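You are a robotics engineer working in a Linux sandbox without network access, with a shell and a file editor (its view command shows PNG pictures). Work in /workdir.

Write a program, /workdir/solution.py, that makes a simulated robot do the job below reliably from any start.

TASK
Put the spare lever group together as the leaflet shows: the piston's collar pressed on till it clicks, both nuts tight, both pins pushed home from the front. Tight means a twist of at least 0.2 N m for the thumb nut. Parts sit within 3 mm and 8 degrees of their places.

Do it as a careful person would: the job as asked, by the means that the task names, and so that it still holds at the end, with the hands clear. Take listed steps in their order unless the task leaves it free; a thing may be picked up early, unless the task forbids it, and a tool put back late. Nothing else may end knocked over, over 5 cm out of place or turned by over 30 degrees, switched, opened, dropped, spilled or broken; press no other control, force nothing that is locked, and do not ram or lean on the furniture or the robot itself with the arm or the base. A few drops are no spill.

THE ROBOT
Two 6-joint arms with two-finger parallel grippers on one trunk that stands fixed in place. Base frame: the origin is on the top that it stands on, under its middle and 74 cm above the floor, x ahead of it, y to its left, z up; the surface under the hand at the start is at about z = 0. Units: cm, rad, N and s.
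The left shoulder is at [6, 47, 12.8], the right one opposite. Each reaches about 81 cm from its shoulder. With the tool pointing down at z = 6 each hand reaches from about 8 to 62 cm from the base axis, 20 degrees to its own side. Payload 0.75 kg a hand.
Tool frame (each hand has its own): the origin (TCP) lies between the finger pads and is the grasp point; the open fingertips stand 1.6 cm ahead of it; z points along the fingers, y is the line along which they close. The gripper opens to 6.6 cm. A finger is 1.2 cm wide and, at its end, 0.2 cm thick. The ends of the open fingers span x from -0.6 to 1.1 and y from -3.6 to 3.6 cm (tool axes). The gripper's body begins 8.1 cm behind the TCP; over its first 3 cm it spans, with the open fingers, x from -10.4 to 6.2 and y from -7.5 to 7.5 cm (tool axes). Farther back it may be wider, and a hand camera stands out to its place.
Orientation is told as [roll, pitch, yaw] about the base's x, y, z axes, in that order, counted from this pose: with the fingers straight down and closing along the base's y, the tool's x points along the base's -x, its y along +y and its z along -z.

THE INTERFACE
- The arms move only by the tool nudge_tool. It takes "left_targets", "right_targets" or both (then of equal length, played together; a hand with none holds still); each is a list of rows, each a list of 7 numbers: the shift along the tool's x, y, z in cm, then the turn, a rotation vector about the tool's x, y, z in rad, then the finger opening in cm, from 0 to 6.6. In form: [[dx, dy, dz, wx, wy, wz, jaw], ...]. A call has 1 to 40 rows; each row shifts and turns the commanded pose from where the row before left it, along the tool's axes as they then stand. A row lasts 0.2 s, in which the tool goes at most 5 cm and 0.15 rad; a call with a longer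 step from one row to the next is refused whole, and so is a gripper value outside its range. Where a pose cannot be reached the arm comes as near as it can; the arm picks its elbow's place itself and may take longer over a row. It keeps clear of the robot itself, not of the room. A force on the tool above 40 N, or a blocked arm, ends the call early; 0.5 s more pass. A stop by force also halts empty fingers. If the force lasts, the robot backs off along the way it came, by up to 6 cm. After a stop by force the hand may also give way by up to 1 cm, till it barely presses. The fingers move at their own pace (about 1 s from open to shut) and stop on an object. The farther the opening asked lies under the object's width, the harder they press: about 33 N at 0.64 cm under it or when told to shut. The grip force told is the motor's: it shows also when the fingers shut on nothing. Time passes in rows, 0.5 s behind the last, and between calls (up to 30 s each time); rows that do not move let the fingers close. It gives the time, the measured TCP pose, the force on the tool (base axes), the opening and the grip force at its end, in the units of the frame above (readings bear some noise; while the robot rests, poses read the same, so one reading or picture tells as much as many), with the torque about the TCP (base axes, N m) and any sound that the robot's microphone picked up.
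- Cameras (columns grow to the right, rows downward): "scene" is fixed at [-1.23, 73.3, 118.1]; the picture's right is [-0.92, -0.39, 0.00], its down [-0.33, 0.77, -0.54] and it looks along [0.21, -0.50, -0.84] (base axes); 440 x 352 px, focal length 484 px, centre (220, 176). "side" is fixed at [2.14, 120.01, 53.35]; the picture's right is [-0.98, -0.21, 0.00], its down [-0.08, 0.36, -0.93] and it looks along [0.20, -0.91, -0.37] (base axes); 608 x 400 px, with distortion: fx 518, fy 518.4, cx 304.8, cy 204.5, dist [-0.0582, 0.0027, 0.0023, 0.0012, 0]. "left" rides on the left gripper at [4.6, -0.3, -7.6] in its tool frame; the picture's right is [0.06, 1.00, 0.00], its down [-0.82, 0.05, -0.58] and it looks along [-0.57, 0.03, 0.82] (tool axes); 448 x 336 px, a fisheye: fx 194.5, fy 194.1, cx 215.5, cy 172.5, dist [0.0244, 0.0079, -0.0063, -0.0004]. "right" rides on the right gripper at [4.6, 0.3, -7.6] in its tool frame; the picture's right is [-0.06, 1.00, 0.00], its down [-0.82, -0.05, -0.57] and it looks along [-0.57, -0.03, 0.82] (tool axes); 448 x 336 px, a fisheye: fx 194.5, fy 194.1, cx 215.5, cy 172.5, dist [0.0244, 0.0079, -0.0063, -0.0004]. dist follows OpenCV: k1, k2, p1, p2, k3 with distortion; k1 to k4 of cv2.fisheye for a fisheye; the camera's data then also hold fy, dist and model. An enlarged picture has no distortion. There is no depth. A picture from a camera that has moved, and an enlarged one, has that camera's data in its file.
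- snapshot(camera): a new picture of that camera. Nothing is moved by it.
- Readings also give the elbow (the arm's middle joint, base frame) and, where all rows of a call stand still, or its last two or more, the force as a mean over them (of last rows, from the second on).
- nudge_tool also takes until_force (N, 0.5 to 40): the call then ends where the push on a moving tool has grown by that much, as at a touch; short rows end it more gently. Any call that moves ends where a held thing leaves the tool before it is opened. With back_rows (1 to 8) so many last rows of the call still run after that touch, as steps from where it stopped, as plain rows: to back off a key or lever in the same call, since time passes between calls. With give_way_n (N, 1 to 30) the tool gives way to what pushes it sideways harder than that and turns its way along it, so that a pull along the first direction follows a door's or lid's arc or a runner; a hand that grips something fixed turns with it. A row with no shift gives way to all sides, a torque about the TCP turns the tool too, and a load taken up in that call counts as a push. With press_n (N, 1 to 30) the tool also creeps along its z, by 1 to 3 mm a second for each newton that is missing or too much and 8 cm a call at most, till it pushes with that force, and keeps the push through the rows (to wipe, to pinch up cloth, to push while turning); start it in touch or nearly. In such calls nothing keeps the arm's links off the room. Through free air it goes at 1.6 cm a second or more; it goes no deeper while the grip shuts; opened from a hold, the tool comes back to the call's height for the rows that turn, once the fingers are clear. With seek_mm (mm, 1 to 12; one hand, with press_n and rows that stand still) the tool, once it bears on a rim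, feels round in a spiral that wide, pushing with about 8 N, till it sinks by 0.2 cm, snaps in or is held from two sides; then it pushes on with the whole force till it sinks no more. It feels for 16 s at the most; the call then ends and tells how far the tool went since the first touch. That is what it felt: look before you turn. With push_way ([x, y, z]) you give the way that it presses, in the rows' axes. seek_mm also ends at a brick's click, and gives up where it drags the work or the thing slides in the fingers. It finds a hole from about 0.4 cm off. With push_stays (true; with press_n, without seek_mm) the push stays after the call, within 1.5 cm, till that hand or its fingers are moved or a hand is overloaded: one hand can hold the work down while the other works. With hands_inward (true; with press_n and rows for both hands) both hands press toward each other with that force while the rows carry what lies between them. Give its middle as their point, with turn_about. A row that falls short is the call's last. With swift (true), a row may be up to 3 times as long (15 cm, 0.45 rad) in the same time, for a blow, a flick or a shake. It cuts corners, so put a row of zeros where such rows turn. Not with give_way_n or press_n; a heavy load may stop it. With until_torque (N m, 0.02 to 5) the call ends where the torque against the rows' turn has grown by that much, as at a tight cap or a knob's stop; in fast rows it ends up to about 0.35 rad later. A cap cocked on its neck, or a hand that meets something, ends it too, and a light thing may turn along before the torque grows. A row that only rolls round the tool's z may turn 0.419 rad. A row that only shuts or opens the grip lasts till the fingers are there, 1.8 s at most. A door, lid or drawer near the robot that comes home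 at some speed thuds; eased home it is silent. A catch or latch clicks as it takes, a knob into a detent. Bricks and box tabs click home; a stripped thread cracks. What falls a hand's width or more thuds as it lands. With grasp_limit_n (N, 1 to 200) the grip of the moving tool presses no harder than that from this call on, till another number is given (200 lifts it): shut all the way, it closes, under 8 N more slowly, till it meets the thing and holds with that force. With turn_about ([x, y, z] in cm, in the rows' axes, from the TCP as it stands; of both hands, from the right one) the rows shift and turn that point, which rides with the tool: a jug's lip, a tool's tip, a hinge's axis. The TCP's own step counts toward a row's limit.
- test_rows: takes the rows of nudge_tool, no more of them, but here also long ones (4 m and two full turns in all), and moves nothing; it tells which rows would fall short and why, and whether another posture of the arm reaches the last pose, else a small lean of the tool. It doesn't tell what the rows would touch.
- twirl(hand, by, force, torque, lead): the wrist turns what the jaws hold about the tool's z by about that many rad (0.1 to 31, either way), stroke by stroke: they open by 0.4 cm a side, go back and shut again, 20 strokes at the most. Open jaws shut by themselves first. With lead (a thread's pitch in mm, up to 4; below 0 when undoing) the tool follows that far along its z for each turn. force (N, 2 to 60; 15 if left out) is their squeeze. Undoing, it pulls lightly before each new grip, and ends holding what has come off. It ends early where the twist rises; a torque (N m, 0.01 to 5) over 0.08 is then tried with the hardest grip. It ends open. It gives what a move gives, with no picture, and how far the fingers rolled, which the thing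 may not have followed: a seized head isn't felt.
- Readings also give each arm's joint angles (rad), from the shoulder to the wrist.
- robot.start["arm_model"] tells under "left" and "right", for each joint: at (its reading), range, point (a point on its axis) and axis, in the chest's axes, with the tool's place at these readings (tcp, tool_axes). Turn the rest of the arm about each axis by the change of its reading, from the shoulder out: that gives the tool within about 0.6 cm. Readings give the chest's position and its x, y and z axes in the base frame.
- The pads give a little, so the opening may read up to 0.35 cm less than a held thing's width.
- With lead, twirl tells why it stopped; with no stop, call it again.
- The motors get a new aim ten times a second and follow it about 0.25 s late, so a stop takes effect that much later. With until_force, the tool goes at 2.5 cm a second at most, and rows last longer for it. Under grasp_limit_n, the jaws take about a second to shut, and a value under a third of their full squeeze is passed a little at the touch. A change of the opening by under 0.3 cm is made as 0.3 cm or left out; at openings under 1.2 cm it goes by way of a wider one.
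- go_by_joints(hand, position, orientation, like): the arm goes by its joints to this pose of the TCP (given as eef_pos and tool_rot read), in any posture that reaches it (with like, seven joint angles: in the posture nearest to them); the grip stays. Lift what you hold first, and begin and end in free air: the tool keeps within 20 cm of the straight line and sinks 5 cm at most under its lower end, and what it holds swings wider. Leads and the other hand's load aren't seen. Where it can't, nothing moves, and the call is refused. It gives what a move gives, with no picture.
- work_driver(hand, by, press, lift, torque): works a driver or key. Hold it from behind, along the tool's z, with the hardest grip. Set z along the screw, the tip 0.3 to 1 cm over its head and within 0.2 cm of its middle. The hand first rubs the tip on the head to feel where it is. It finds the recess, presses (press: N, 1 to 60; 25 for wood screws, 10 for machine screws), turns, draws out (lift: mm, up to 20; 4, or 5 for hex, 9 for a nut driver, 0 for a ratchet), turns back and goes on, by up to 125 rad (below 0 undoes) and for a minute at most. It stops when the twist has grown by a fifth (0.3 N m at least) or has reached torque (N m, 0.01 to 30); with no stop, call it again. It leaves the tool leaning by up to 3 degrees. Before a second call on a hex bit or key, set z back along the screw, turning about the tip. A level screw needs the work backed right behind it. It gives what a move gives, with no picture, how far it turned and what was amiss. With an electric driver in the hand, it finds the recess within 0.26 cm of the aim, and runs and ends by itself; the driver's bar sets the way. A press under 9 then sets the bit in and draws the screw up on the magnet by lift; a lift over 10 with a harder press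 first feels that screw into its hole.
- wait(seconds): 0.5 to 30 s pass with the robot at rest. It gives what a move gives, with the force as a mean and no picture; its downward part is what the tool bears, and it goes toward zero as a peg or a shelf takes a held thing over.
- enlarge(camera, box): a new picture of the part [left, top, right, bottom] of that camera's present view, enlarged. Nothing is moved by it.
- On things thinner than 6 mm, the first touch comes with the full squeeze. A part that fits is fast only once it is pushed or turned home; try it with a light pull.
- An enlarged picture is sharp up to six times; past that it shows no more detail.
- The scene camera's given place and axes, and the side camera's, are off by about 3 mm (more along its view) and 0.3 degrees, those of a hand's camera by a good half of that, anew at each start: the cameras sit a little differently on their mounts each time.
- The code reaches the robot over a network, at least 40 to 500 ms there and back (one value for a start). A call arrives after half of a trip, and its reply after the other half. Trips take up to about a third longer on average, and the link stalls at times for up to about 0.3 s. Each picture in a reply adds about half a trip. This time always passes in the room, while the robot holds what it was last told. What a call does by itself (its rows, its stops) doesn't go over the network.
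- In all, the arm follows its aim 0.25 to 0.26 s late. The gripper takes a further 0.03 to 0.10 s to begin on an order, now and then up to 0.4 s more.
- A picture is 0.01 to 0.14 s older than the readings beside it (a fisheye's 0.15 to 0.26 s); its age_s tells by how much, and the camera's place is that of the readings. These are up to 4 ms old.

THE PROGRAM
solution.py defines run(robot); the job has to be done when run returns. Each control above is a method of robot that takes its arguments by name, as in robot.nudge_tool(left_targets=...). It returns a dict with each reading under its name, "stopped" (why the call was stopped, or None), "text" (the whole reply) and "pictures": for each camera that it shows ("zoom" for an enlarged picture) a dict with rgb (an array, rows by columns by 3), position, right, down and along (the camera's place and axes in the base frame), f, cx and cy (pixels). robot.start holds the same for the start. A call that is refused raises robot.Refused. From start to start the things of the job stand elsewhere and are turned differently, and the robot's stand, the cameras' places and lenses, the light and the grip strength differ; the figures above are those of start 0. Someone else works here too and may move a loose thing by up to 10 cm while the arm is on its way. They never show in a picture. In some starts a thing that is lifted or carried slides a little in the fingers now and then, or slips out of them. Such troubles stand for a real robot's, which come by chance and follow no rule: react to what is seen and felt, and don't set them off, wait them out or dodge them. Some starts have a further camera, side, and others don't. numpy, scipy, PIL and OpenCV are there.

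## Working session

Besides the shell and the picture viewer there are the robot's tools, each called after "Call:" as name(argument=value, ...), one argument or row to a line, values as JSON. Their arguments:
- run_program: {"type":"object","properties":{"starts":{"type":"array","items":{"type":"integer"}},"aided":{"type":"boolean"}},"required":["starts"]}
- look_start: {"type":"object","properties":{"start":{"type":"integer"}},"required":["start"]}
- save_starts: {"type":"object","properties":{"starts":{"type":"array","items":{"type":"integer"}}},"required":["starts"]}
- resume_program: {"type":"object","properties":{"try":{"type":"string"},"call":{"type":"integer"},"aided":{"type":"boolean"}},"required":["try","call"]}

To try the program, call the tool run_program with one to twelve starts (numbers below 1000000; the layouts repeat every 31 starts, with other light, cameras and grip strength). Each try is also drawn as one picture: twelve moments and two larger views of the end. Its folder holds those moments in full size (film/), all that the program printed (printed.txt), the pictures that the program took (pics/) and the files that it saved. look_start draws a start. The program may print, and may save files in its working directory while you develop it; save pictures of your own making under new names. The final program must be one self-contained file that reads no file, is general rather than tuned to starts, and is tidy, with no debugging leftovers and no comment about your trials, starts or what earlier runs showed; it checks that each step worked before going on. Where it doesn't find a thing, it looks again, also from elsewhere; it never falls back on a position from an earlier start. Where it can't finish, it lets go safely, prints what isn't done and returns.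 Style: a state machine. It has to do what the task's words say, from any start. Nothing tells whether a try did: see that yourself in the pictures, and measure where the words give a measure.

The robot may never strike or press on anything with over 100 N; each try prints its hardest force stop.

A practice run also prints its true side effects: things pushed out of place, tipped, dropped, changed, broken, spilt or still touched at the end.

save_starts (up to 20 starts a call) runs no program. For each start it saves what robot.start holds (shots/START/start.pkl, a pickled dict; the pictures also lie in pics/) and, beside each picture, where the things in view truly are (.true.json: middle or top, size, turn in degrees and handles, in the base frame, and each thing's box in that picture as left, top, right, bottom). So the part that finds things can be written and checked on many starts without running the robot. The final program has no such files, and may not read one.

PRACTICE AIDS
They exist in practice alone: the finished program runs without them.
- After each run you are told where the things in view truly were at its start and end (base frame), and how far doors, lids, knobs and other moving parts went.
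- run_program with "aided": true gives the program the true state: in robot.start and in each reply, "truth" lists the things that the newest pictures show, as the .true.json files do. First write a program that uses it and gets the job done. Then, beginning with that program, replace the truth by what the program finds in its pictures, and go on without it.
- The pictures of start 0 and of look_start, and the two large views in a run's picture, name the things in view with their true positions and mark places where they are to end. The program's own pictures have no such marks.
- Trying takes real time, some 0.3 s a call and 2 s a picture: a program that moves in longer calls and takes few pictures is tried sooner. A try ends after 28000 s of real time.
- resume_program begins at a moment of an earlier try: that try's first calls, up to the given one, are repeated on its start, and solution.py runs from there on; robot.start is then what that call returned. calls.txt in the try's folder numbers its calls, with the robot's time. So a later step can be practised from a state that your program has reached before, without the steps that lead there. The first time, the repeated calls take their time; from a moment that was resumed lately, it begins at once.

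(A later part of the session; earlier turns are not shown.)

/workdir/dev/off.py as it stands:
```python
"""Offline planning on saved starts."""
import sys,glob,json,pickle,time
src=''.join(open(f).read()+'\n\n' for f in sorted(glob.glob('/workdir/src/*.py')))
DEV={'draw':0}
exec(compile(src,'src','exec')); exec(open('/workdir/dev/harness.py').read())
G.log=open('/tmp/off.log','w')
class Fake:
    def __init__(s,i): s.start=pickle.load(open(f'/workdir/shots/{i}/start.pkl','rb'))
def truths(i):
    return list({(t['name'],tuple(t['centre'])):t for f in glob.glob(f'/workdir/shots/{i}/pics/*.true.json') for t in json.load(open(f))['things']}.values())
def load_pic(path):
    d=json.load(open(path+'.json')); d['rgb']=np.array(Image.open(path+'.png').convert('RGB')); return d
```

View /workdir/runs/091_start1028/film.png

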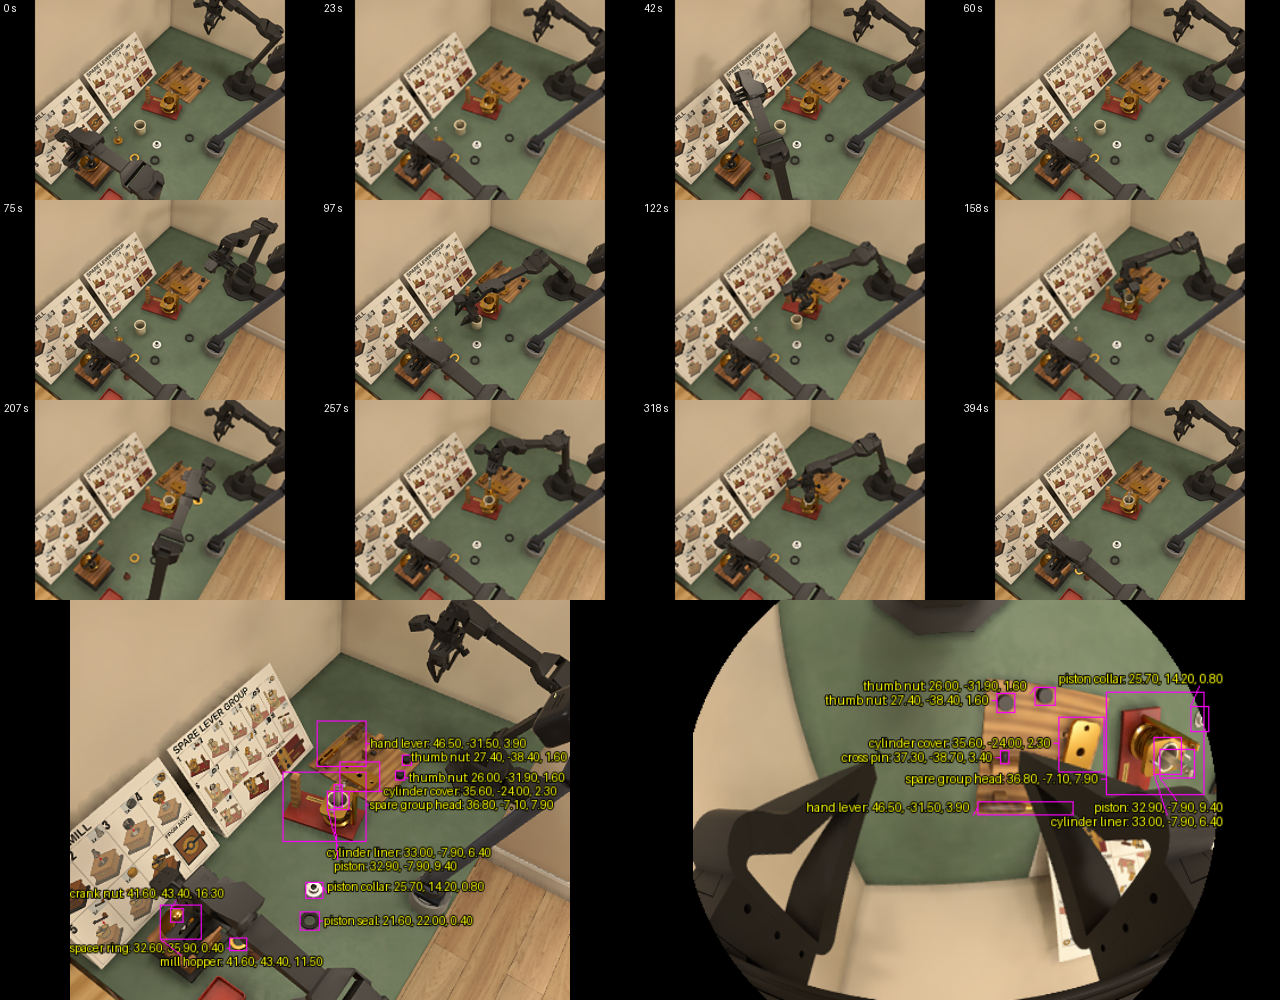

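View /workdir/runs/091_start1033/film.png

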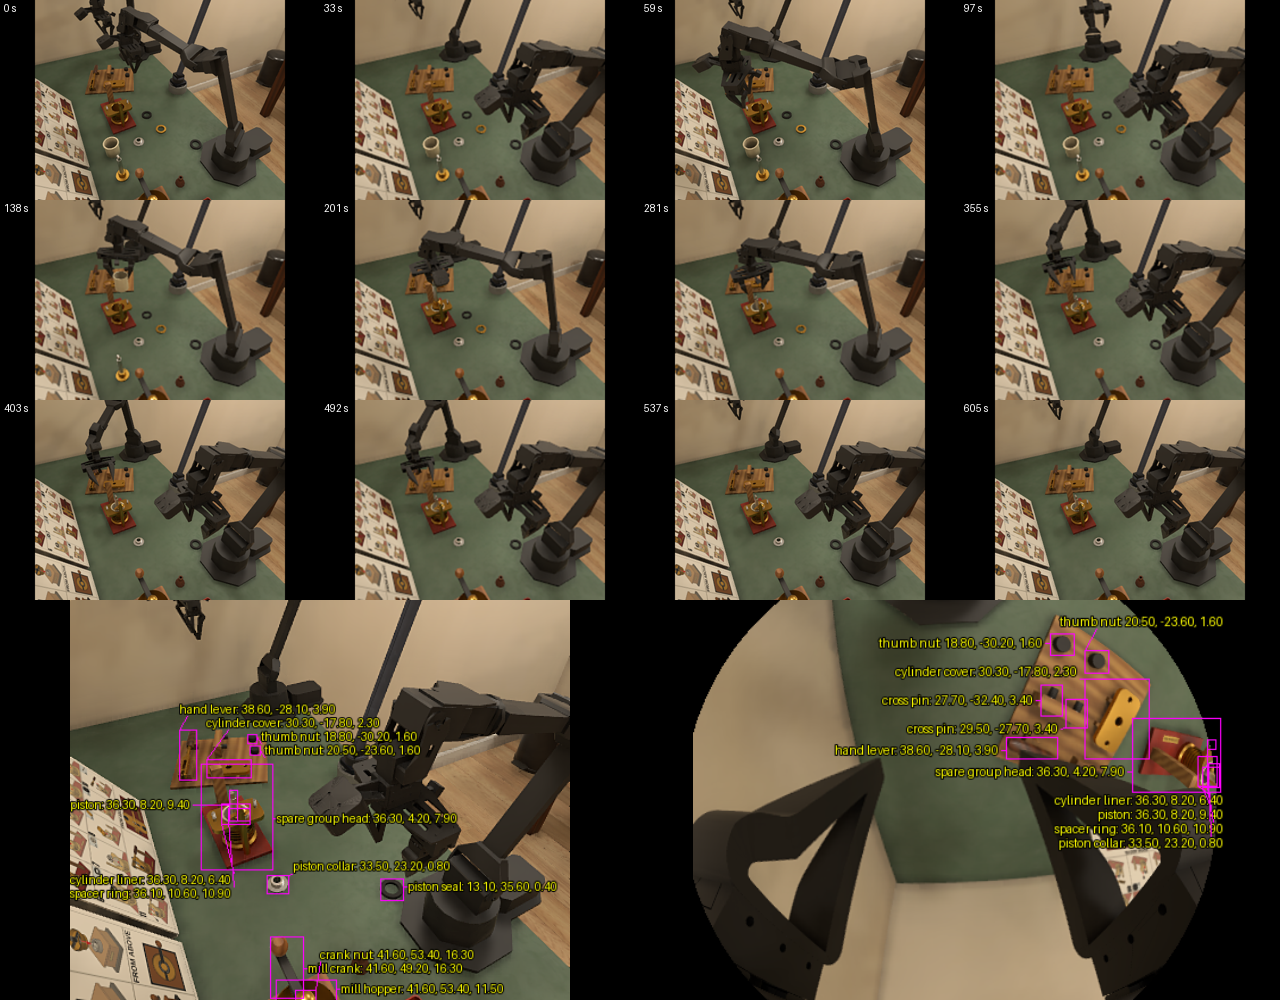

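```bash
cd /workdir && cat src/h_moves.py src/i_find.py
```

```text
# ---------------------------------------------------------------- planning to move a part

RELAY_COST, RELAY_AREA = 2.0, np.array([18.0, 0.0])
CROWDING = 13.0  # a part this near may be in the way of a hand


class Place:
    """Where a part is to rest: a pose on `holder`, or on the table if there is none.

    The part comes along `axis` from `back` cm away and is let go `drop` cm before it is there.
    `gates` are the distances on that way at which it meets an opening.
    """

    slides = False

    def __init__(self, holder, pose, back, drop=0.05, gates=(), axis=UP):
        self.holder, self.pose, self.back, self.drop, self.gates, self.axis = holder, pose, back, drop, gates, axis

    def way(self):
        return self.holder.world()[:3, :3] @ self.axis if self.holder else self.axis

    def world(self, distance=0.0):
        return shift(*self.way() * distance) @ (self.holder.world() @ self.pose if self.holder else self.pose)

    def has_entered(self, pose):
        """Whether a part at this pose is past the first gate."""
        off = (pose - self.world())[:3, 3]
        along = off @ self.way()
        return bool(self.gates) and along < self.gates[0] - 0.3 and norm(off - along * self.way()) < 0.8

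    def bends(self):
        """The distances between which the way in steps aside."""
        return ()


class PinHole(Place):
    """A pin's place in the lever. If the lever `slides`, the pin's tip takes it along to where the holes are in line."""

    TIP_IN, IN_LINE = 2.18, -0.04

    def __init__(self, lever, x, slides):
        super().__init__(lever, shift(x, -0.84, 0) @ ALONG_Y, 3.7, 0.08, [2.5], FRONT)
        self.slides = slides

    def slid(self):
        return self.holder.pose[0, 3] - self.IN_LINE if self.slides else 0.0

    def world(self, distance=0.0):
        return shift(*-self.holder.world()[:3, 0] * self.slid() * (distance < self.TIP_IN)) @ super().world(distance)

    def bends(self):
        return (self.TIP_IN, self.TIP_IN - 0.01) if self.slid() > 0.25 else ()


class Move:
    """An arm and a grip to bring a part to a place, with how the arm stands to take it."""

    def __init__(self, arm, grip, place, take, cost):
        self.arm, self.grip, self.place, self.take, self.cost = arm, grip, place, take, cost


def wide_for(grip):
    return min(grip.width + 1.4, JAW_MAX)


def loose_for(width):
    return min(width + (1.4 if width < 2 else 0.8), JAW_MAX)


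def way_off(kind, pose, grip, berth):
    """The straight way by which a part is taken up; the open fingers come by it too."""
    if berth:
        return berth.way() * max(1.0, float((berth.world(berth.back) - pose)[:3, 3] @ berth.way()))
    ends = carry(pose @ grip.pose, PINCH)[2]
    return UP * max(1.0, carry(pose, kind.points)[:, 2].max() - ends + 0.7)


def stand_to_take(arm, kind, pose, grip, room, berth, limit):
    return best_stand(arm, pose, kind, grip, way_off(kind, pose, grip, berth), wide_for(grip), room, True, limit)


def stand_to_leave(arm, kind, place, grip, room, limit, drop, slack=0.0):
    back = place.way() * (place.back - drop)
    return best_stand(arm, place.world(drop), kind, grip, back, loose_for(grip.width), room, True, limit, slack)


def stand_with_load(arm, place, room, limit):
    """The stand for leaving the held part as it lies in the fingers, or None; and how far before its place to let go."""
    best, drop = None, place.drop
    for sooner in (0.0, 0.2, 0.45):
        stand = stand_to_leave(arm, arm.held.kind, place, Grip(inv(arm.held.pose), arm.width, 0), room,
                               best.cost - 2.0 if best else limit, place.drop + sooner, 0.6)
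        if stand:
            best, drop = stand, place.drop + sooner
    return best, drop


def best_move(kind, pose, berth, place, rooms, shunned, limit=9.0):
    """The best way for one of the arms in `rooms` to bring a part from `pose` to its place; None if there is none.

    Grips like those of the `shunned` moves cost more.
    """
    best = None
    for grip, (arm, room) in itertools.product(sorted(grips_for(kind, pose), key=lambda g: g.cost), rooms.items()):
        cost = grip.cost + sum(move.arm is arm and norm(gap(move.grip.pose, grip.pose)[3:]) < 0.2 for move in shunned)
        left = (best.cost if best else limit) - cost
        leave = left > 0 and stand_to_leave(arm, kind, place, grip, room, left, place.drop)
        take = leave and stand_to_take(arm, kind, pose, grip, room, berth, left - leave.cost)
        if take:
            best = Move(arm, grip, place, take, cost + take.cost + leave.cost)
    return best


def free_spots(kind, rest, room, toward):
    """Places on the table for a part in this pose of `rest`, the roomiest and nearest to `toward` first."""
    yaws = np.arange(8 if kind is LEVER or not stands_up(rest) else 4 if kind.symmetry else 1) * math.pi / 4
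    above = Room([], table=False)
    above.back, above.size, above.clutter = room.back, room.size, room.clutter
    rated = []
    for x, y, yaw in itertools.product(np.arange(8, 48, 2.5), np.arange(-30, 31, 2.5), yaws):
        pose = flat(x, y, 0, yaw) @ rest
        free = above.distance(carry(pose, kind.points[::4]), 6.0).min()
        if free > 2.0:
            rated.append((0.08 * norm(pose[:2, 3] - toward) + 0.25 * (6.0 - free) ** 1.5, pose))
    return [Place(None, pose, 1.5) for _, pose in sorted(rated, key=lambda r: r[0])]


def unlike(spots, count):
    """The first few of these spots that differ much from each other."""
    picked = []
    for spot in spots:
        if len(picked) < count and all(norm(gap(spot.pose, other.pose) * (1, 1, 1, 8, 8, 8)) > 6 for other in picked):
            picked.append(spot)
    return picked


def first_move(thing, place, rooms, shunned):
    """The move that brings a thing to its place, or else to a spot on the table from which that can be done.

    A tipped part that cannot be set upright from where it lies is first laid down with its top toward the shoulder,
    and one that is upside down is first laid down in any way.
    """
    kind, pose, room = thing.kind, thing.world(), next(iter(rooms.values()))
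    tipped, upside_down = is_tipped(kind, pose), pose[2, 2] < -0.9
    best = None if tipped else best_move(kind, pose, thing.berth, place, rooms, shunned)
    cost = best.cost if best else math.inf
    if cost < 3.0:
        return best
    for count, spot in enumerate(unlike(free_spots(kind, rest_of(kind), room, RELAY_AREA), 8 if tipped else 24)):
        if count < 4 or best is None:
            first = best_move(kind, pose, thing.berth, spot, rooms, shunned, min(9.0, cost - RELAY_COST))
            left = first and min(9.0, cost - RELAY_COST - first.cost)
            second = first and best_move(kind, spot.pose, None, place, rooms, shunned, left)
            if second:
                best, cost = first, first.cost + second.cost + RELAY_COST
    for spot in unlike(free_spots(kind, TIPPED[kind], room, RELAY_AREA), 40) if tipped and best is None else ():
        facing = {arm: rooms[arm] for arm in rooms if unit(arm.shoulder - spot.pose[:3, 3]) @ spot.pose[:3, 2] > 0.75}
        best = best or best_move(kind, pose, None, spot, rooms if upside_down else facing, shunned)
    return best


def move_away(thing, crowded, rooms):
    """A move that takes a loose thing that is near a `crowded` point to a spot well away from there; or None."""
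    if norm(thing.middle() - crowded) > CROWDING:
        return None
    spots = free_spots(thing.kind, rest_of(thing.kind), next(iter(rooms.values())), RELAY_AREA)
    spots = unlike([spot for spot in spots if norm(spot.pose[:3, 3] - crowded) > CROWDING + 2], 6)
    return next(filter(None, (best_move(thing.kind, thing.world(), None, spot, rooms, []) for spot in spots)), None)
# ---------------------------------------------------------------- finding the parts

STATIONS = [(0, 20), (5, 38), (30, 44), (48, 46), (75, 28), (40, 26)]  # degrees inward and cm from the shoulder
NEAR_STATION = (95, 19)  # for what has rolled up to an arm's foot
STATION_HEIGHT = 30.0
LYING_CLEARNESS = 0.72  # the edges of a part that lies on its side show so much less clearly
STACKED = (SEAL, SPACER, COLLAR)
ALIKE = (LINER, PISTON, *STACKED)
HEAD_TOP = np.array([(x, y, z) for x, z in ((-5.6, 15.8), (3.5, 9.1), (-3.5, 9.1)) for y in (-1, 1)] + [
    (0, y, z) for y in (-5.8, 5.8) for z in (9.1, 11.5)])
CIRCLE = np.array([(math.cos(a), math.sin(a), 0.0) for a in np.arange(0, 2 * math.pi, 0.1)])
BOARD_AREA = grid((-10.5, 10.6, 0.4), (-12, 12.1, 0.4), (BOARD_TOP, 1)).reshape(-1, 3)


def station(arm, inward, radius):
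    """A posture for looking down on the table."""
    R = rot_z(-math.radians(inward) * np.sign(arm.shoulder[1]))
    return arm_angles(arm.shoulder, frame(R @ DOWNWARD, np.r_[(arm.shoulder + R[:, 0] * radius)[:2], STATION_HEIGHT]))


class Finder(Cell):
    """The cell with the skill of finding things."""

    def park(self, arm):
        q = station(arm, *STATIONS[0])
        if np.abs(arm.q - q).max() > 0.1:
            self.travel(arm, q)

    def rate(self, view, kind, pose, taken):
        """How well a part of this kind near this pose explains the view, and its pose in the camera's axes."""
        back = inv(view.pose())
        turn = {0: 0.01, 1: 0.08, 2: 0.8 if kind is PISTON else 0.1}[kind.symmetry] if stands_up(pose) else 0.15
        axes = in_axes(back[:3, :3])
        cov = axes @ spread(0.6, 0.5 if view.camera.holder else 0.1, 0.03, turn) @ axes.T
        riders = [(back @ pose @ t.pose, t.body()) for t in self.things
                  if t.found and isinstance(t.holder, Thing) and t.holder.kind is kind]
        fit = locate(view.picture, kind.body, back @ pose, cov, riders)
        if fit is None or fit.count < 20:
            return 0.0, None
        clearness = 1.0 if stands_up(pose) else LYING_CLEARNESS
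        return fit.score / clearness * view.overlap(kind, view.pose() @ fit.pose, taken), fit.pose

    def spot(self, view, thing, rest, holder=None):
        """Look for a thing in this pose of `rest`, on the table or on the board, and check it in an enlarged picture."""
        kind, camera = thing.kind, view.camera
        known = self.solids([holder, *(t for t in self.things if t.lost)])
        taken = view.covered(known, 0)
        spots, eye = carry(holder.world(), BOARD_AREA) if holder else WORK_AREA, view.pose()[:3, 3]
        for height in () if stands_up(rest) else (2, 6, 10, 14):  # no clutter may stand on the line of sight
            spots = spots[self.clutter.distance(spots + (eye - spots) * height / max(eye[2], 14)) > 1.0]
        poses = view.likely_poses(kind, rest, spots, taken)
        rated = sorted(((*self.rate(view, kind, pose, taken), pose) for pose in poses), key=lambda r: -r[0])
        for rating, seen, pose in rated[:3]:
            if rating < 0.3:
                break
            rough = view.pose() @ seen
            twins = [t.middle() for t in self.things if t.kind is kind and not t.lost]
            if any(norm(twin - carry(rough, kind.middle)) < 1.4 * kind.radius for twin in twins):
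                continue
            close = self.view(camera, carry(rough, kind.points))
            taken = close.covered(known, 0)
            turned_round = flat(*2 * carry(rough, kind.middle)[:2], 0, math.pi) @ rough
            nears = [rough] + [turned_round] * (kind.symmetry == 1 or not stands_up(rest))
            rating, seen = max((self.rate(close, kind, near, taken) for near in nears), key=lambda r: r[0])
            rivals = [k for k in ALIKE if k is not kind and kind in ALIKE]
            in_view = close.sample(close.open, carry(rough, kind.points)).mean()
            if rating > 0.42 and in_view > 0.7 and all(self.rate(close, k, rough, taken)[0] < rating for k in rivals):
                if self.adopt(close, thing, seen, rest, holder):
                    return True
        return False

    def adopt(self, view, thing, seen, rest, holder):
        """Take a pose in the camera's axes, set level on its top, as the place of a thing."""
        M = view.pose() @ seen
        pose = flat(M[0, 3], M[1, 3], BOARD_TOP if holder else 0.0, yaw_of(M @ inv(rest))) @ rest
        cov = spread(5.0, 0.02, 0.003, 0.3 if thing.kind.symmetry or not stands_up(rest) else 0.01)
        thing.put(inv(holder.world()) @ pose if holder else pose, cov, holder)
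        thing.found = bool(self.measure(view.picture, view.camera, thing, 0.45 if stands_up(rest) else 0.38, [seen]))
        return thing.found

    def spot_perched(self, camera, thing):
        """Look for a fallen part that lies on one of the things in sight, or leans on it."""
        kind, known = thing.kind, [t for t in self.things if not t.lost]
        axes = np.array([t.middle()[:2] for t in known if t.kind in ALIKE]).reshape(-1, 2)
        for support in [t for t in known if not t.holder and self.in_sight(camera, t)]:
            view = self.view(camera, support.surroundings(2 * kind.high[0] * np.array([1, 1, 0])))
            if not self.measure(view.picture, camera, support, 0.3):
                continue
            poses = perches(kind, support, [s for t in known for s in t.solids()])
            poses = poses[(np.linalg.norm(poses[:, None, :2, 3] - axes, axis=2) > 1.2).all(1)]
            for pose in view.likeliest(kind, poses):
                thing.put(pose, spread(0.3, 0.25, 0.1, 0.01))
                if self.sees_near(camera, thing):
                    return True
                thing.found = False
        return False

    def search_with(self, camera):
        """Look for all that is lost in one new view; gives the view."""
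        view = self.view(camera)
        board = next(t for t in self.things if t.kind is BOARD)
        for thing in self.missing():
            kind, fallen = thing.kind, thing.may_have_fallen
            rests = rests_of(kind, UPSIDE_DOWN, TIPPED) if fallen else rests_of(kind)
            if (kind is NUT and not board.found or fallen and kind in ALIKE and self.spot_perched(camera, thing)
                    or self.seen_at_haunt(camera, thing) or any(self.spot(view, thing, rest) for rest in rests)):
                continue
            if (kind is NUT or thing.haunts and kind not in (HEAD, BOARD)) and board.found and self.in_sight(camera, board):
                self.spot(self.view(camera, board.points()), thing, rests[0], board)
        return view

    def seen_at_haunt(self, camera, thing):
        """Look for a lost thing near the places where it is most likely to be."""
        for (pose, holder, berth), doubt in itertools.product(thing.haunts, (0.2, 1.0)):
            thing.put(pose, doubt ** 2 * spread(1.0, 0.3 if holder else 0.05, 0.08 if holder else 0.03, 0.1), holder, berth)
            sees = self.sees_stacked if berth and thing.kind in STACKED else self.sees_near
            if not thing.lost and sees(camera, thing):
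                return True
            thing.found = False
        return False

    def sees_near(self, camera, thing):
        return (self.in_sight(camera, thing) and not self.is_hidden(camera, thing)
                and self.measure(self.picture(camera, thing.surroundings(1.5), 60), camera, thing, 0.6))

    def sees_stacked(self, camera, ring):
        """Whether a ring tops the stack in the liner, in which dark and bright rings take turns.

        The stack may hang on the piston's boss until the collar is pressed.
        """
        head = ring.holder
        if not camera.lens.shows(camera.lens.project(carry(inv(camera.world()), ring.middle())), 10):
            return False
        view = self.view(camera, carry(head.world(), HEAD_TOP))
        self.belief.loosen(head, spread(0.1, 0, 0, 0.008))
        if not self.measure(view.picture, camera, head):
            return False

        def shades(radius, z):
            points = carry(head.world(), CIRCLE * radius + UP * z)
            seen = view.sample(view.open, points)
            for pose, body in self.blockers(camera, ring):
                for shape in body:
                    seen &= ~shape.hides(inv(pose)[:3, 3], carry(inv(camera.world() @ pose), points), 0.98)
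            return view.sample(view.picture.rgb[..., 0], points[seen])

        lip, face = shades(2.78, LIP_Z), ring.pose[2, 3] + (0.4 if ring.kind is COLLAR else 0.8)
        tops = [shades(1.9, face + hang) for hang in (0.0, 0.6, 1.2, 1.8)]
        return len(lip) > 20 and any(len(top) > 12 and np.mean((top < 0.28 * np.median(lip)) == (ring.kind is SEAL)) > 0.7
                                     for top in tops)

    def sight_tongue(self, camera, piston):
        """Find how the piston is turned, from the flat end of its rod."""
        if not stands_up(piston.world()):
            return
        picture = self.picture(camera, carry(piston.world(), CUBE * 1.4 + (0, 0, 11.6)), 60)
        seen = inv(camera.world()) @ piston.world()
        self.belief.loosen(piston, spread(0, 0, 0, 1.0))
        starts = [seen @ flat(0, 0, 0, a) for a in np.radians(np.arange(-75, 91, 15))]
        if not self.measure(picture, camera, piston, 0.36, starts):
            piston.put(piston.pose, spread(0.15, 0.03, 0.004, 0.1), piston.holder, piston.berth)

    def in_sight(self, camera, thing):
        uv = camera.lens.project(carry(inv(camera.world()), thing.middle()))
        if camera.holder:
            return abs(uv[0] - camera.lens.centre[0]) < 110 and 20 < uv[1] < camera.lens.centre[1] - 30
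        return bool(camera.lens.shows(uv, 10))

    def glance_round(self, camera, most=4):
        """Measure some things that the camera has in sight, the large ones first."""
        near = [t for t in self.things if not t.lost and not t.holder and self.in_sight(camera, t)]
        for thing in near[:most]:
            if self.measure(self.picture(camera, thing.points(), 60), camera, thing, 0.5) and thing.kind is PISTON:
                self.sight_tongue(camera, thing)

    def check_table(self, arm):
        """Make sure from above that the things near the hand still stand where they did."""
        view = self.view(arm.camera)
        near = [t for t in self.things if not (t.lost or t.holder) and norm((t.middle() - arm.world()[:3, 3])[:2]) < 25]
        gone = [thing for thing in near if view.lacks(thing)]
        for thing in gone:
            thing.lose()
        if gone:
            raise Trouble("not in its place: " + ", ".join(thing.kind.name for thing in gone))

    def missing(self):
        return [t for t in self.things if not t.found]

    def search(self, whole=False):
        """Look for what is lost from more and more places; for the `whole` round, gives all views."""
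        views = []
        for arm in self.arms:
            if not arm.held and arm.jaw < JAW_MAX and clearance(arm, arm.q, JAW_MAX, self.room(arm), NO_LOAD) > 1.0:
                self.set_jaw(arm, JAW_MAX, rows=3)
        for camera in [arm.camera for arm in self.arms if not whole] + self.fixed_cameras:
            if whole or self.missing():
                views.append(self.search_with(camera))
        for arm, (index, where) in itertools.product(self.arms, enumerate(STATIONS + [NEAR_STATION] * (not whole))):
            if not (whole or self.missing()):
                break
            self.park(self.other(arm))
            if self.route(arm, station(arm, *where)) is not None:
                self.travel(arm, station(arm, *where))
                self.glance_round(arm.camera)
                views += [self.search_with(camera) for camera in [arm.camera] + self.fixed_cameras[:1] * (index % 2 == 0)]
        return views

    def survey(self):
        """Find the parts, learn how the arms and cameras stand, and map what else is on the table."""
        for arm in self.arms:
            self.park(arm)
            for width in (1.2, 3.0, JAW_MAX):
                self.set_jaw(arm, width, rows=4)
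                self.measure_fingers(arm)
        views = self.search(whole=True)
        self.clutter = Clutter(views, self.stands() + self.solids())
```

```bash
cd /workdir && cat src/i_cell.py src/l_job.py
```

```text
# ---------------------------------------------------------------- the robot and its table

STILL = [0.0] * 6
BODY_MARGIN = 3.3  # the robot keeps its hands about this far from its own body


class Trouble(Exception):
    """A step did not go as meant."""


class Cell:
    """The robot with what is known of the things before it: moving, looking and gripping."""

    def __init__(self, robot):
        self.robot, self.belief = robot, Belief()
        self.arms = [Arm(name, robot.start, self.belief) for name in ("left", "right")]
        self.fixed_cameras = [Camera(self.belief, name, data) for name, data in robot.start["pictures"].items()
                              if name not in ("left", "right")]
        self.things, self.clutter, self.snapped = [], Unsurveyed, False

    def add(self, kind):
        self.things.append(Thing(self.belief, kind))
        return self.things[-1]

    def other(self, arm):
        return self.arms[arm is self.arms[0]]

    def stands(self, margin=0.0):
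        """The parts of the robot that stay where they are."""
        solids = [column(4.7 + margin, 0, 6), column(3.3 + margin, 6, 24)]
        for arm in self.arms:
            at = shift(*arm.shoulder[:2])
            solids += [column(10.5, 0, 0.9, at=at), column(6.5 + margin, 0, 8, at=at), column(5 + margin, 8, 18, at=at)]
        return solids

    def solids(self, without=()):
        """The solids of the things; one that is lost may still be where it was."""
        return [s for t in self.things if t.placed and t not in without for s in t.solids()]

    def room(self, arm, without=(), alone=False):
        """All that the arm has to keep clear of; `alone` takes the other arm to be out of the way."""
        others = [] if alone else self.other(arm).solids()
        return Room(self.stands(BODY_MARGIN) + self.solids([*without, arm.held]) + others, self.clutter)

    # moving

    def note(self, reply):
        for arm in self.arms:
            arm.read(reply)
        heard = " ".join(line for line in reply["text"].splitlines() if line.startswith("heard"))
        self.snapped |= "snap" in heard or "click" in heard
        return reply

    def attempt(self, arm, rows, **options):
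        """Play rows, with the jaw as it is where they do not set it; tells why the robot stopped, if it did."""
        for first in range(0, len(rows), 40):
            targets = [(row + [arm.jaw])[:7] for row in rows[first:first + 40]]
            reply = self.note(self.robot.nudge_tool(**{arm.name + "_targets": targets}, **options))
            if reply["stopped"]:
                arm.forget_aim()
                return reply["stopped"]
            if "out of reach" in reply["text"]:
                arm.lose_aim()
                return "fell short"
        return ""

    def play(self, arm, rows, **options):
        stopped = self.attempt(arm, rows, **options)
        if stopped:
            raise Trouble(f"the {arm.name} arm {stopped}")

    def drive(self, arm, postures, speed, free=True):
        """Move through postures at `speed` cm a row; unless the way is `free`, a shortfall is taken as a touch."""
        before = arm.q
        self.play(arm, arm.rows_through(postures, speed) + [STILL])
        far, short = np.abs(arm.q - before).max(), gap(arm.world(), arm.pose_at(postures[-1]))
        if norm(short[:3]) > 3.0 or norm(short[3:]) > 0.15:
            arm.lose_aim()
            raise Trouble(f"the {arm.name} arm did not get there")
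        if free or norm(short[:3]) < 0.35:
            arm.book(far, free)
        self.belief.loosen(arm, np.eye(6) * 1e-6 * min(1.0, far / 0.5 + 0.01))

    def load_of(self, arm):
        return carry(arm.held.pose, arm.held.kind.points) if arm.held else NO_LOAD

    def route(self, arm, goal):
        return route(arm, goal, max(arm.width, arm.jaw), self.room(arm), self.load_of(arm))

    def travel(self, arm, goal, on_top=None):
        """Go to a posture in free air; `on_top` is called before the way down."""
        legs = self.route(arm, goal)
        if legs is None:
            raise Trouble(f"no free way for the {arm.name} arm")
        for postures, speed, then in zip(legs, (3.2, 2.5), (on_top, None)):
            postures = [b for a, b in zip([arm.q, *postures], postures) if np.abs(b - a).max() > 0.01]
            if postures:
                self.drive(arm, postures, speed)
            if then:
                then(arm)

    def miss(self, arm, goal, point, way):
        """How far `point` (in the tool's frame) is off its goal across and along `way`, and the turn that is left."""
        here = arm.world()
        off = carry(goal, point) - carry(here, point)
        return norm(off - way * (off @ way)), float(off @ way), norm(gap(here, goal)[3:])

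    def step(self, arm, goal, point, way, along, speed, free):
        q = arm.reach(goal, 1.0)
        if q is None:
            raise Trouble(f"out of the {arm.name} arm's reach")
        if np.abs(q - arm.q).max() < 0.05:
            q = arm.step_toward(goal, point, way, along)
        self.drive(arm, [q], speed, free)

    def settle(self, arm, goal, point=PINCH, way=-UP, tolerance=0.08, slack=0.2, tries=5, speed=0.6):
        """Correct the tool's pose till `point` is within `tolerance` of its goal, and within `slack` along `way`."""
        for _ in range(tries):
            across, along, turn = self.miss(arm, goal, point, way)
            if across < tolerance and abs(along) < slack and turn < 0.012 + 0.05 * tolerance:
                break
            self.step(arm, goal, point, way, 0.6 * slack, speed, True)

    def ease(self, arm, goal, step, point=PINCH):
        """Go straight to a pose in corrected steps, unless something holds the tool back; tells how far is left."""
        first, last = arm.world() @ shift(*point), goal @ shift(*point)
        line = last[:3, 3] - first[:3, 3]
        way, count = unit(line), max(1, int(math.ceil(norm(line) / step - 0.2)))
        for done in range(1, count + 3):
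            pose = blend(first, last, min(1.0, done / count)) @ shift(*-np.array(point))
            self.step(arm, pose, point, way, 0.07, 0.35, False)
            short = self.miss(arm, pose, point, way)[1]
            if short > 0.45 or done >= count and short < 0.12:
                break
        return self.miss(arm, goal, point, way)[1]

    def shove(self, arm, way, distance):
        """Move the arm's aim straight on, whatever holds the tool; tells how far the tool went, or None if it was stopped."""
        before, aim = carry(arm.world(), PINCH), arm.pose_at(arm.aim + arm.offsets)
        goal = arm_angles(arm.shoulder, shift(*way * distance) @ aim) - arm.offsets
        rows = rows_between([arm.pose_at(q) for q in np.linspace(arm.aim, goal, int(abs(distance) / 0.2) + 2)])
        arm.aim = goal
        stopped = self.attempt(arm, rows + [STILL] * 3)
        return None if stopped else float((carry(arm.world(), PINCH) - before) @ way)

    def set_jaw(self, arm, width, rows=1, **options):
        arm.jaw = float(np.clip(width, 0, JAW_MAX))
        self.play(arm, [STILL] * rows, **options)

    # looking

    def picture(self, camera, points=None, least=90):
        """A new picture; enlarged round these points, if there are any."""
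        if points is None:
            return Picture(self.robot.snapshot(camera=camera.name)["pictures"][camera.name])
        lens = camera.lens
        uv = lens.project(carry(inv(camera.world()), points))
        low, high = uv.min(0) - 8, uv.max(0) + 8
        grow = np.maximum(least - (high - low), 0) / 2
        limits = ((lens.centre - (130, 170), lens.centre + (130, 110)) if lens.lens == "fisheye"
                  else ((0, 0), (lens.width, lens.height)))
        low = np.clip(low - grow, np.maximum(limits[0], 0), np.subtract(limits[1], least))
        high = np.clip(high + grow, low + least, limits[1])
        return Picture(self.robot.enlarge(camera=camera.name, box=[int(v) for v in (*low, *high)])["pictures"]["zoom"])

    def view(self, camera, points=None):
        picture = self.picture(camera, points, 60)
        arms = [s for arm in self.arms if arm is not camera.holder for s in arm.solids()]
        return View(picture, camera, self.stands() + arms)

    def blockers(self, camera, thing):
        """What may hide a part of this thing from the camera, in the camera's axes."""
        back = inv(camera.world())
        found = []
        if camera.holder:
            found.append((inv(camera.pose), finger_body(camera.holder.width)))
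        aim = carry(back, thing.middle())
        for other in self.things:
            spot = carry(back, other.middle())
            apart = math.acos(np.clip(unit(aim) @ unit(spot), -1, 1))
            sizes = sum(math.asin(min(1.0, t.kind.radius / norm(p))) for t, p in ((thing, aim), (other, spot)))
            if other is not thing and not other.lost and apart < sizes + 0.05:
                found.append((back @ other.world(), other.body()))
        return found

    def is_hidden(self, camera, thing):
        """Whether other things hide nearly all of this one from the camera."""
        seen, whole = (len(edge_samples(camera.lens, thing.body(), inv(camera.world()) @ thing.world(), blockers, 3)[0])
                       for blockers in (self.blockers(camera, thing), ()))
        return seen < 0.2 * whole

    def measure(self, picture, camera, thing, least=0.36, starts=()):
        """Fit a thing to the picture near where it is believed to be, and learn from that; None if it isn't there."""
        expected, blockers = self.belief.expect(camera, thing, thing.kind.radius), self.blockers(camera, thing)
        fits = ([refine(picture, thing.body(), start, *expected[:2], blockers) for start in starts]
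                or [locate(picture, thing.body(), *expected[:2], blockers)])
        fit = max(filter(None, fits), key=lambda f: f.score, default=None)
        should_show = len(edge_samples(picture, thing.body(), expected[0], blockers, 4)[0])
        if fit is None or fit.count < max(20, 0.3 * should_show) or fit.score < least:
            return None
        off = gap(expected[0], fit.pose)
        if off @ np.linalg.solve(expected[1], off) > 40:
            return None
        self.belief.learn(expected, fit)
        return fit

    def measure_fingers(self, arm):
        """Learn how the camera sits on the hand from where it sees the fingertips."""
        tips = carry(arm.world(), [(x, y * (arm.width / 2 + 1.5), z) for x, z in ((-1.5, 0), (1.5, 1.6)) for y in (1, -1)])
        picture = self.picture(arm.camera, tips)
        expected = self.belief.expect(arm.camera, arm.fingers, 4.0)
        fit = locate(picture, finger_body(arm.width), *expected[:2])
        if fit and fit.score > 0.55:
            self.belief.learn(expected, fit)


# ---------------------------------------------------------------- the job

TRIES_A_STEP = 7
EASY_REACH = 59.7
SEATED_WITHIN = 0.3, math.radians(6)


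class Step:
    """A step of the leaflet: a part to bring to its place, or an `action` on a part that is there."""

    def __init__(self, text, thing, place=None, guides=(), action=None):
        self.text, self.thing, self.place, self.guides, self.action = text, thing, place, list(guides), action
        self.done, self.troubles, self.relays, self.shunned = False, 0, 0, []


class Job:
    """The state machine: each state does its work and gives the next state."""

    def __init__(self, robot):
        self.cell = cell = Fitter(robot)
        head, board, liner, piston = (cell.add(kind) for kind in (HEAD, BOARD, LINER, PISTON))
        low_seal, high_seal, collar, spacer, *nuts = (cell.add(kind) for kind in (SEAL, SEAL, COLLAR, SPACER, NUT, NUT))
        cover, lever, *pins = stocked = [cell.add(kind) for kind, _ in ON_BOARD]
        for thing, (kind, pose) in zip(stocked, ON_BOARD):
            berth = Place(board, pose, 2.9, axis=FRONT) if kind is PIN else None
            thing.put(pose, spread(0.06, 0.03, 0.006, 0.008), board, berth)
        self.head, self.piston, on_rod = head, piston, [head, piston]

        def seat(text, thing, guides, z, *way_in):
            return Step(text, thing, Place(head, shift(z=z), *way_in), guides)

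        self.steps = [
            seat("put the liner in", liner, [head], 3.2, 6.5, 1.15, [5.92]),
            seat("put the piston in", piston, [head], 3.0, 7.2, 0.05, [6.6]),
            seat("put the first seal on", low_seal, on_rod, 3.8, 12.6, 5.75, [12.0, 5.8]),
            seat("put the spacer ring on", spacer, on_rod, 4.6, 11.8, 4.9, [11.2, 5.0]),
            seat("put the second seal on", high_seal, on_rod, 5.4, 11.0, 4.15, [10.4, 4.2]),
            seat("put the collar on", collar, on_rod, 6.2, 10.2, 4.4, [9.6, 7.8]),
            Step("press the collar till it clicks", collar, action=partial(cell.press_collar, collar, piston)),
            seat("put the cover on", cover, on_rod, 9.6, 6.8, 1.85, [6.2, 1.92])]
        for nut, y in zip(nuts, (STUD_Y, -STUD_Y)):
            self.steps += [Step("start a thumb nut", nut, Place(head, shift(0, y, 11.3), 1.2, 0.7), [head]),
                           Step("run a thumb nut down", nut, action=partial(self.turn_nut, nut, cell.run_down))]
        self.steps += [Step("tighten a thumb nut", nut, action=partial(self.turn_nut, nut, cell.tighten))
                       for nut in reversed(nuts)]
        self.steps += [Step("turn the piston rod into line", piston, action=partial(cell.square_piston, piston)),
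                       Step("put the lever on", lever, Place(head, shift(0.08, 0, PIVOT_Z), 2.6, 0.05, [1.8]), on_rod)]
        self.steps += [Step("put a pin in", pin, PinHole(lever, x, slides=x == POST_X), [lever, head])
                       for pin, x in zip(pins, (POST_X, 0.0))]
        self.steps += [Step("push a pin home", pin, action=partial(cell.push_pin, pin)) for pin in reversed(pins)]
        self.step, self.move, self.state = self.steps[0], None, self.survey

    def run(self):
        while self.state:
            try:
                self.state = self.state()
            except Exception as trouble:
                print(f"Trouble while trying to {self.step.text}: {trouble}")
                self.step.troubles += 1
                self.state = {self.give_up: self.finish, self.finish: None}.get(self.state, self.recover)
        undone = [step.text for step in self.steps if not step.done]
        print("Not done: " + "; ".join(undone) if undone else "The lever group is put together.")

    def survey(self):
        self.cell.survey()
        return self.draw_closer

    def draw_closer(self):
        if self.head.found and min(norm((self.head.pose[:3, 3] - arm.shoulder)[:2]) for arm in self.cell.arms) > EASY_REACH:
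            self.cell.draw_closer(self.head)
        return self.choose

    def choose(self):
        cell = self.cell
        for step in self.steps:
            step.done &= step.thing.berth is not None
        if all(step.done for step in self.steps):
            return self.finish
        self.step = step = next(step for step in self.steps if not step.done)
        if max(step.troubles, step.relays) >= TRIES_A_STEP:
            return self.give_up
        if cell.missing():
            return self.search
        if step.action:
            return self.fasten
        if step.thing.berth is step.place:
            return self.check
        return self.fit if any(arm.held for arm in cell.arms) else self.fetch

    def search(self):
        self.cell.search()
        for thing in self.cell.missing():
            thing.may_have_fallen = True
        if self.cell.missing():
            raise Trouble("not found: " + ", ".join(thing.kind.name for thing in self.cell.missing()))
        return self.choose

    def fetch(self):
        cell, thing = self.cell, self.step.thing
        if thing.astray and (thing.kind in (COVER, LEVER) or is_tipped(thing.kind, thing.world())):
            cell.inspect(thing)
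        cell.reckon_with(thing.kind.kg)
        move = first_move(thing, self.step.place, cell.rooms(thing), self.step.shunned)
        if move is None:
            return self.make_room
        self.move = move
        cell.take(thing, move)
        return self.fit

    def make_room(self):
        """There is no grip for the step's part; take a loose part that is near it away."""
        cell, thing = self.cell, self.step.thing
        loose = [t for t in cell.things if t is not thing and t.kind in ALIKE and not t.holder]
        for other in sorted(loose, key=lambda t: norm(t.middle() - thing.middle())):
            move = move_away(other, thing.middle(), cell.rooms(other))
            if move:
                self.move = move
                cell.take(other, move)
                return self.fit
        raise Trouble(f"no grip for the {thing.kind.name}")

    def fit(self):
        cell, step, arm, place = self.cell, self.step, self.move.arm, self.move.place
        thing, home = arm.held, place is step.place
        turn = cell.bring(arm, place, step.guides if home else [])
        if home and thing.kind is NUT:
            cell.start_nut(arm, place, turn)
        cell.let_go(arm, place, turn)
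        if home:
            return self.check
        step.relays += 1
        cell.sight(arm, thing)
        return self.choose

    def check(self):
        """See or feel that the part is in its place; if it is not, it is taken again from where it is."""
        cell, step, arm = self.cell, self.step, self.move.arm
        thing, kind = step.thing, step.thing.kind
        if kind is COVER:
            arm, height = cell.press_cover(thing, self.piston)
            step.done = abs(height) < 0.35
            if not step.done:
                thing.put(shift(z=height) @ thing.pose, spread(0.2, 0.3, 0.08, 0.06), thing.holder, thing.berth)
                cell.look(arm, [thing])
        elif kind is PIN:
            cell.doubt_after_push(step.place)
            cell.sight_all(arm, step.guides[::-1])
            step.done = cell.gauge_pin(arm, thing) < 0.8 and step.place.slid() < 0.55
        elif kind in STACKED:
            cameras = [arm.camera, cell.other(arm).camera, *cell.fixed_cameras]
            step.done = any(cell.sees_stacked(camera, thing) for camera in cameras)
            if not step.done:
                thing.lose([thing.whereabouts(), thing.taken_from])
                raise Trouble(f"the {kind.name} is not seen in the liner")
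        else:
            seat = thing.pose
            cell.belief.loosen(thing, spread(0.15 * (kind is LEVER), 0.3, 0.02, 0.02))
            if not cell.look(arm, [*step.guides[:1], thing])[-1]:
                cell.sight(arm, thing)
            off = gap(seat, thing.pose)
            thing.correct(np.r_[UP * max(0.0, -off[2]), 0, 0, 0])
            step.done = max(norm(off[:2]), off[2]) < SEATED_WITHIN[0] and norm(off[3:5]) < SEATED_WITHIN[1]
        if not step.done:
            return self.take_again()
        return self.choose

    def take_again(self):
        print(f"The {self.step.thing.kind.name} is not in its place; taking it again.")
        self.step.troubles += 1
        return self.fetch if self.step.troubles < TRIES_A_STEP else self.give_up

    def fasten(self):
        self.step.action()
        self.step.done = True
        return self.choose

    def turn_nut(self, nut, how):
        strokes = self.cell.grasp_nut(nut)
        how(strokes)
        self.cell.withdraw(strokes.arm, [nut])

    def recover(self):
        """Get both hands into free air; a part that keeps giving trouble is set down and gripped anew."""
        cell = self.cell
        if self.step.troubles > TRIES_A_STEP + 2:
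            return self.give_up
        if self.move and self.step.troubles > 1:
            self.step.shunned.append(self.move)
        for arm in cell.arms:
            cell.check_load(arm, self.move and self.move.place)
            cell.retreat(arm)
            thing = arm.held
            if thing and self.step.troubles % 2 == 0 and cell.set_down(arm):
                cell.sight(arm, thing)
        return self.survey if cell.clutter is Unsurveyed else self.choose

    def give_up(self):
        for arm in self.cell.arms:
            if arm.held:
                self.cell.set_down(arm, anyhow=True)
        return self.finish

    def finish(self):
        for arm in self.cell.arms:
            self.cell.park(arm)


def run(robot):
    Job(robot).run()
```

```bash
cd /workdir && ls dev | tr '\n' ' ' && echo && cat dev/x7.py && cat dev/x13.py && cat dev/build.py && cat dev/ng.py
```

```text
ab.py ab2.py ba0.py base0.py build.py c1.py c2.py c3.py c4.py c5.py cl.py clean_0310.py clean_0500.py clean_0640.py e2.py e3.py e4.py e5.py ed.py em1.py em2.py expl.py f1.py fb.py fin.py fin2.py fr1.py fr2.py fr3.py fr4.py fr5.py fr6.py fr7.py fr8.py g1.py gate.py gridview.py harness.py kin0.py lay.py lev.py lg.sh lint.py lq.sh lv.py models_p.py mont.py n1.py ng.py nuts.py off.py p1.py pa.py pe.py push.py rv.py s1.py s2.py s3.py s4.py s5.py s6.py s7.py s8.py s9.py sb.py slips.py smoke.py tb.py tools.py tp.py tr.py tw.py x1.py x11.py x12.py x13.py x2.py x3.py x4.py x5.py x6.py x7.py x8.py x9.py 
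_print=print
def print(*a):
    say('PRINT',*a); _print(f'[{G.n}]',' '.join(map(str,a)).replace('Trouble while trying to','T:')[:105])
def state_traced(name):
    f=getattr(Job,name)
    @functools.wraps(f)
    def g(self):
        if name=='choose' and DEV.get('ck',1):
            k=sum(s.done for s in self.steps)
            if k!=getattr(G,'k',-1) and not self.cell.missing():
                G.k=k; self.state=self.choose; checkpoint(self,f'{k:02d}')
                if k>=DEV.get('stop',99): return None
        if name!='choose': say('STATE',name,'|',self.step.text,f'| real {time.time()-G.t0:.0f} cpu {time.process_time():.0f}')
        try: r=f(self)
        except Exception as e_:
            if not isinstance(e_,Trouble): say('BUG',traceback.format_exc()); _print('BUG',repr(e_))
            say('TRACE',' < '.join(f.name for f in traceback.extract_tb(sys.exc_info()[2])[::-1] if f.name not in('g','wrapped','w')))
            G.nt=getattr(G,'nt',0)+1
            if G.nt<5: checkpoint(self,f't{G.n}')
            raise
        if name in('fetch','make_room') and r==self.fit: say('PLAN',self.move.arm.name,f'cost {self.move.cost:.2f} grip {self.move.grip.cost:.2f}','home' if self.move.place is self.step.place else 'RELAY')
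        return r
    setattr(Job,name,g)
for n in ('survey','draw_closer','choose','search','fetch','make_room','fit','check','fasten','recover','give_up','finish'): state_traced(n)
TRIES_A_STEP=DEV.get('tries',TRIES_A_STEP)
def run(robot):
    tap=Tap(robot)
    try:
        if DEV.get('from_'):
            job=restore(DEV['from_'],tap); job.cell.robot=tap; G.last=robot.start; G.k=sum(s.done for s in job.steps)
            for s_ in job.steps: s_.__dict__.setdefault('relays',0)
            for s_ in job.steps:
                if s_.thing.kind is PIN and s_.place and not isinstance(s_.place,PinHole): s_.place.__class__=PinHole; s_.place.slides=s_.place.pose[0,3]<-1
            if DEV.get('hook'): exec(DEV['hook'])
            if 'ck_t' in DEV['from_']: job.step.troubles+=1; job.state=job.recover
        else: job=Job(tap)
        job.run()
    except Exception:
        say(traceback.format_exc()); _print(traceback.format_exc()[-600:])
    finish()
# resume from whichever of several checkpoints matches robot.start; stop one step later
traced(Finder,'spot_perched')
_lk=View.likeliest
def likeliest(self,kind,poses):
    t0=time.process_time(); r=_lk(self,kind,poses)
    say('   likeliest',len(poses),[(p[:3,3].round(1).tolist(),round(math.degrees(tilt_of(p)))) for p in r],f'cpu {time.process_time()-t0:.1f}')
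    return r
View.likeliest=likeliest
_run0=run
def run(robot):
    if DEV.get('among'):
        import glob
        def off(p):
            j=Loader(open(p,'rb')).load()[1]
            return sum(norm(Arm(a.name,robot.start,Belief()).reading-a.reading) if 0 else norm(np.array(robot.start[a.name+'_eef_pos'])-a.pose_at(a.reading)[:3,3]) for a in j.cell.arms)
        ps=['/workdir/runs/%s_start%s/ck_%s.pkl'%tuple(a.split(':')) for a in DEV['among'].split()]
        DEV['from_']=min(ps,key=off); say('FROM',DEV['from_'],off(DEV['from_']))
        DEV['stop']=sum(s.done for s in Loader(open(DEV['from_'],'rb')).load()[1].steps)+DEV.get('more',1)
    _run0(robot)
"""python3 dev/build.py [experiment.py] [KEY=value ...]: builds solution.py; with no arguments the clean one."""
import sys,glob
src=''.join(open(f).read().rstrip('\n')+'\n\n\n' for f in sorted(glob.glob('/workdir/src/*.py'))).rstrip('\n')+'\n'
args=sys.argv[1:]
if args:
    opts={a.split('=')[0]:eval(a.split('=',1)[1]) for a in args if '=' in a}
    src+='\nDEV = '+repr(opts)+'\n'+open('/workdir/dev/harness.py').read()
    for a in args:
        if a.endswith('.py'): src+='\n'+open('/workdir/dev/'+a).read()
open('/workdir/solution.py','w').write(src)
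compile(src,'solution.py','exec'); print(len(src.splitlines()),'lines')
exec(open('/workdir/dev/off.py').read())
def topview(cell,out,thing=None):
    S=9; im=np.full((110*S,75*S,3),255,np.uint8)
    def px(p): return np.c_[p[:,0]*S+5*S,(55-p[:,1])*S].astype(np.int32)
    c=cell.clutter
    for i,j in np.argwhere(c.solid.any(2)):
        h=np.flatnonzero(c.solid[i,j]).max(); p=px(np.array([c.LOW+(i,j,0)]))[0]; cv2.rectangle(im,tuple(map(int,p-4)),tuple(map(int,p+4)),(255,int(220-h*7),int(220-h*7)),-1)
    for s in cell.stands(): cv2.polylines(im,[cv2.convexHull(px(solid_skin(s,1.0)))],True,(0,0,0))
    for t in cell.things:
        if t.placed:
            for s in t.solids(): cv2.polylines(im,[cv2.convexHull(px(solid_skin(s,0.5)))],True,(0,160,0) if t is thing else (0,0,255),2 if t is thing else 1)
    Image.fromarray(im).save(out)
if __name__=='__main__':
  for k,a in enumerate(sys.argv[1:]):
    job=restore('/workdir/runs/%s_start%s/ck_%s.pkl'%tuple(a.split(':')),None); cell=job.cell; thing=job.step.thing; kind=thing.kind; pose=thing.world()
    cell.reckon_with(kind.kg); rooms=cell.rooms(thing); topview(cell,f'/tmp/top{k}.png',thing)
    print(a,kind.name,thing.middle(),'axis',pose[:3,2])
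    for arm,room in rooms.items():
        out=[]
        for g in grips_for(kind,pose):
            best=None
            for turn in turns_of(kind):
                q=arm.reach(pose@turn@g.pose)
                if q is not None:
                    e=elbow_room(arm,q,wide_for(g),room)
                    if best is None or e>best: best=e
            st=stand_to_take(arm,kind,pose,g,room,None,9.0)
            out.append(('-' if best is None else f'{best:.1f}')+(f'*{st.cost:.1f}' if st else ''))
        print(' ',arm.name,' '.join(out))
```

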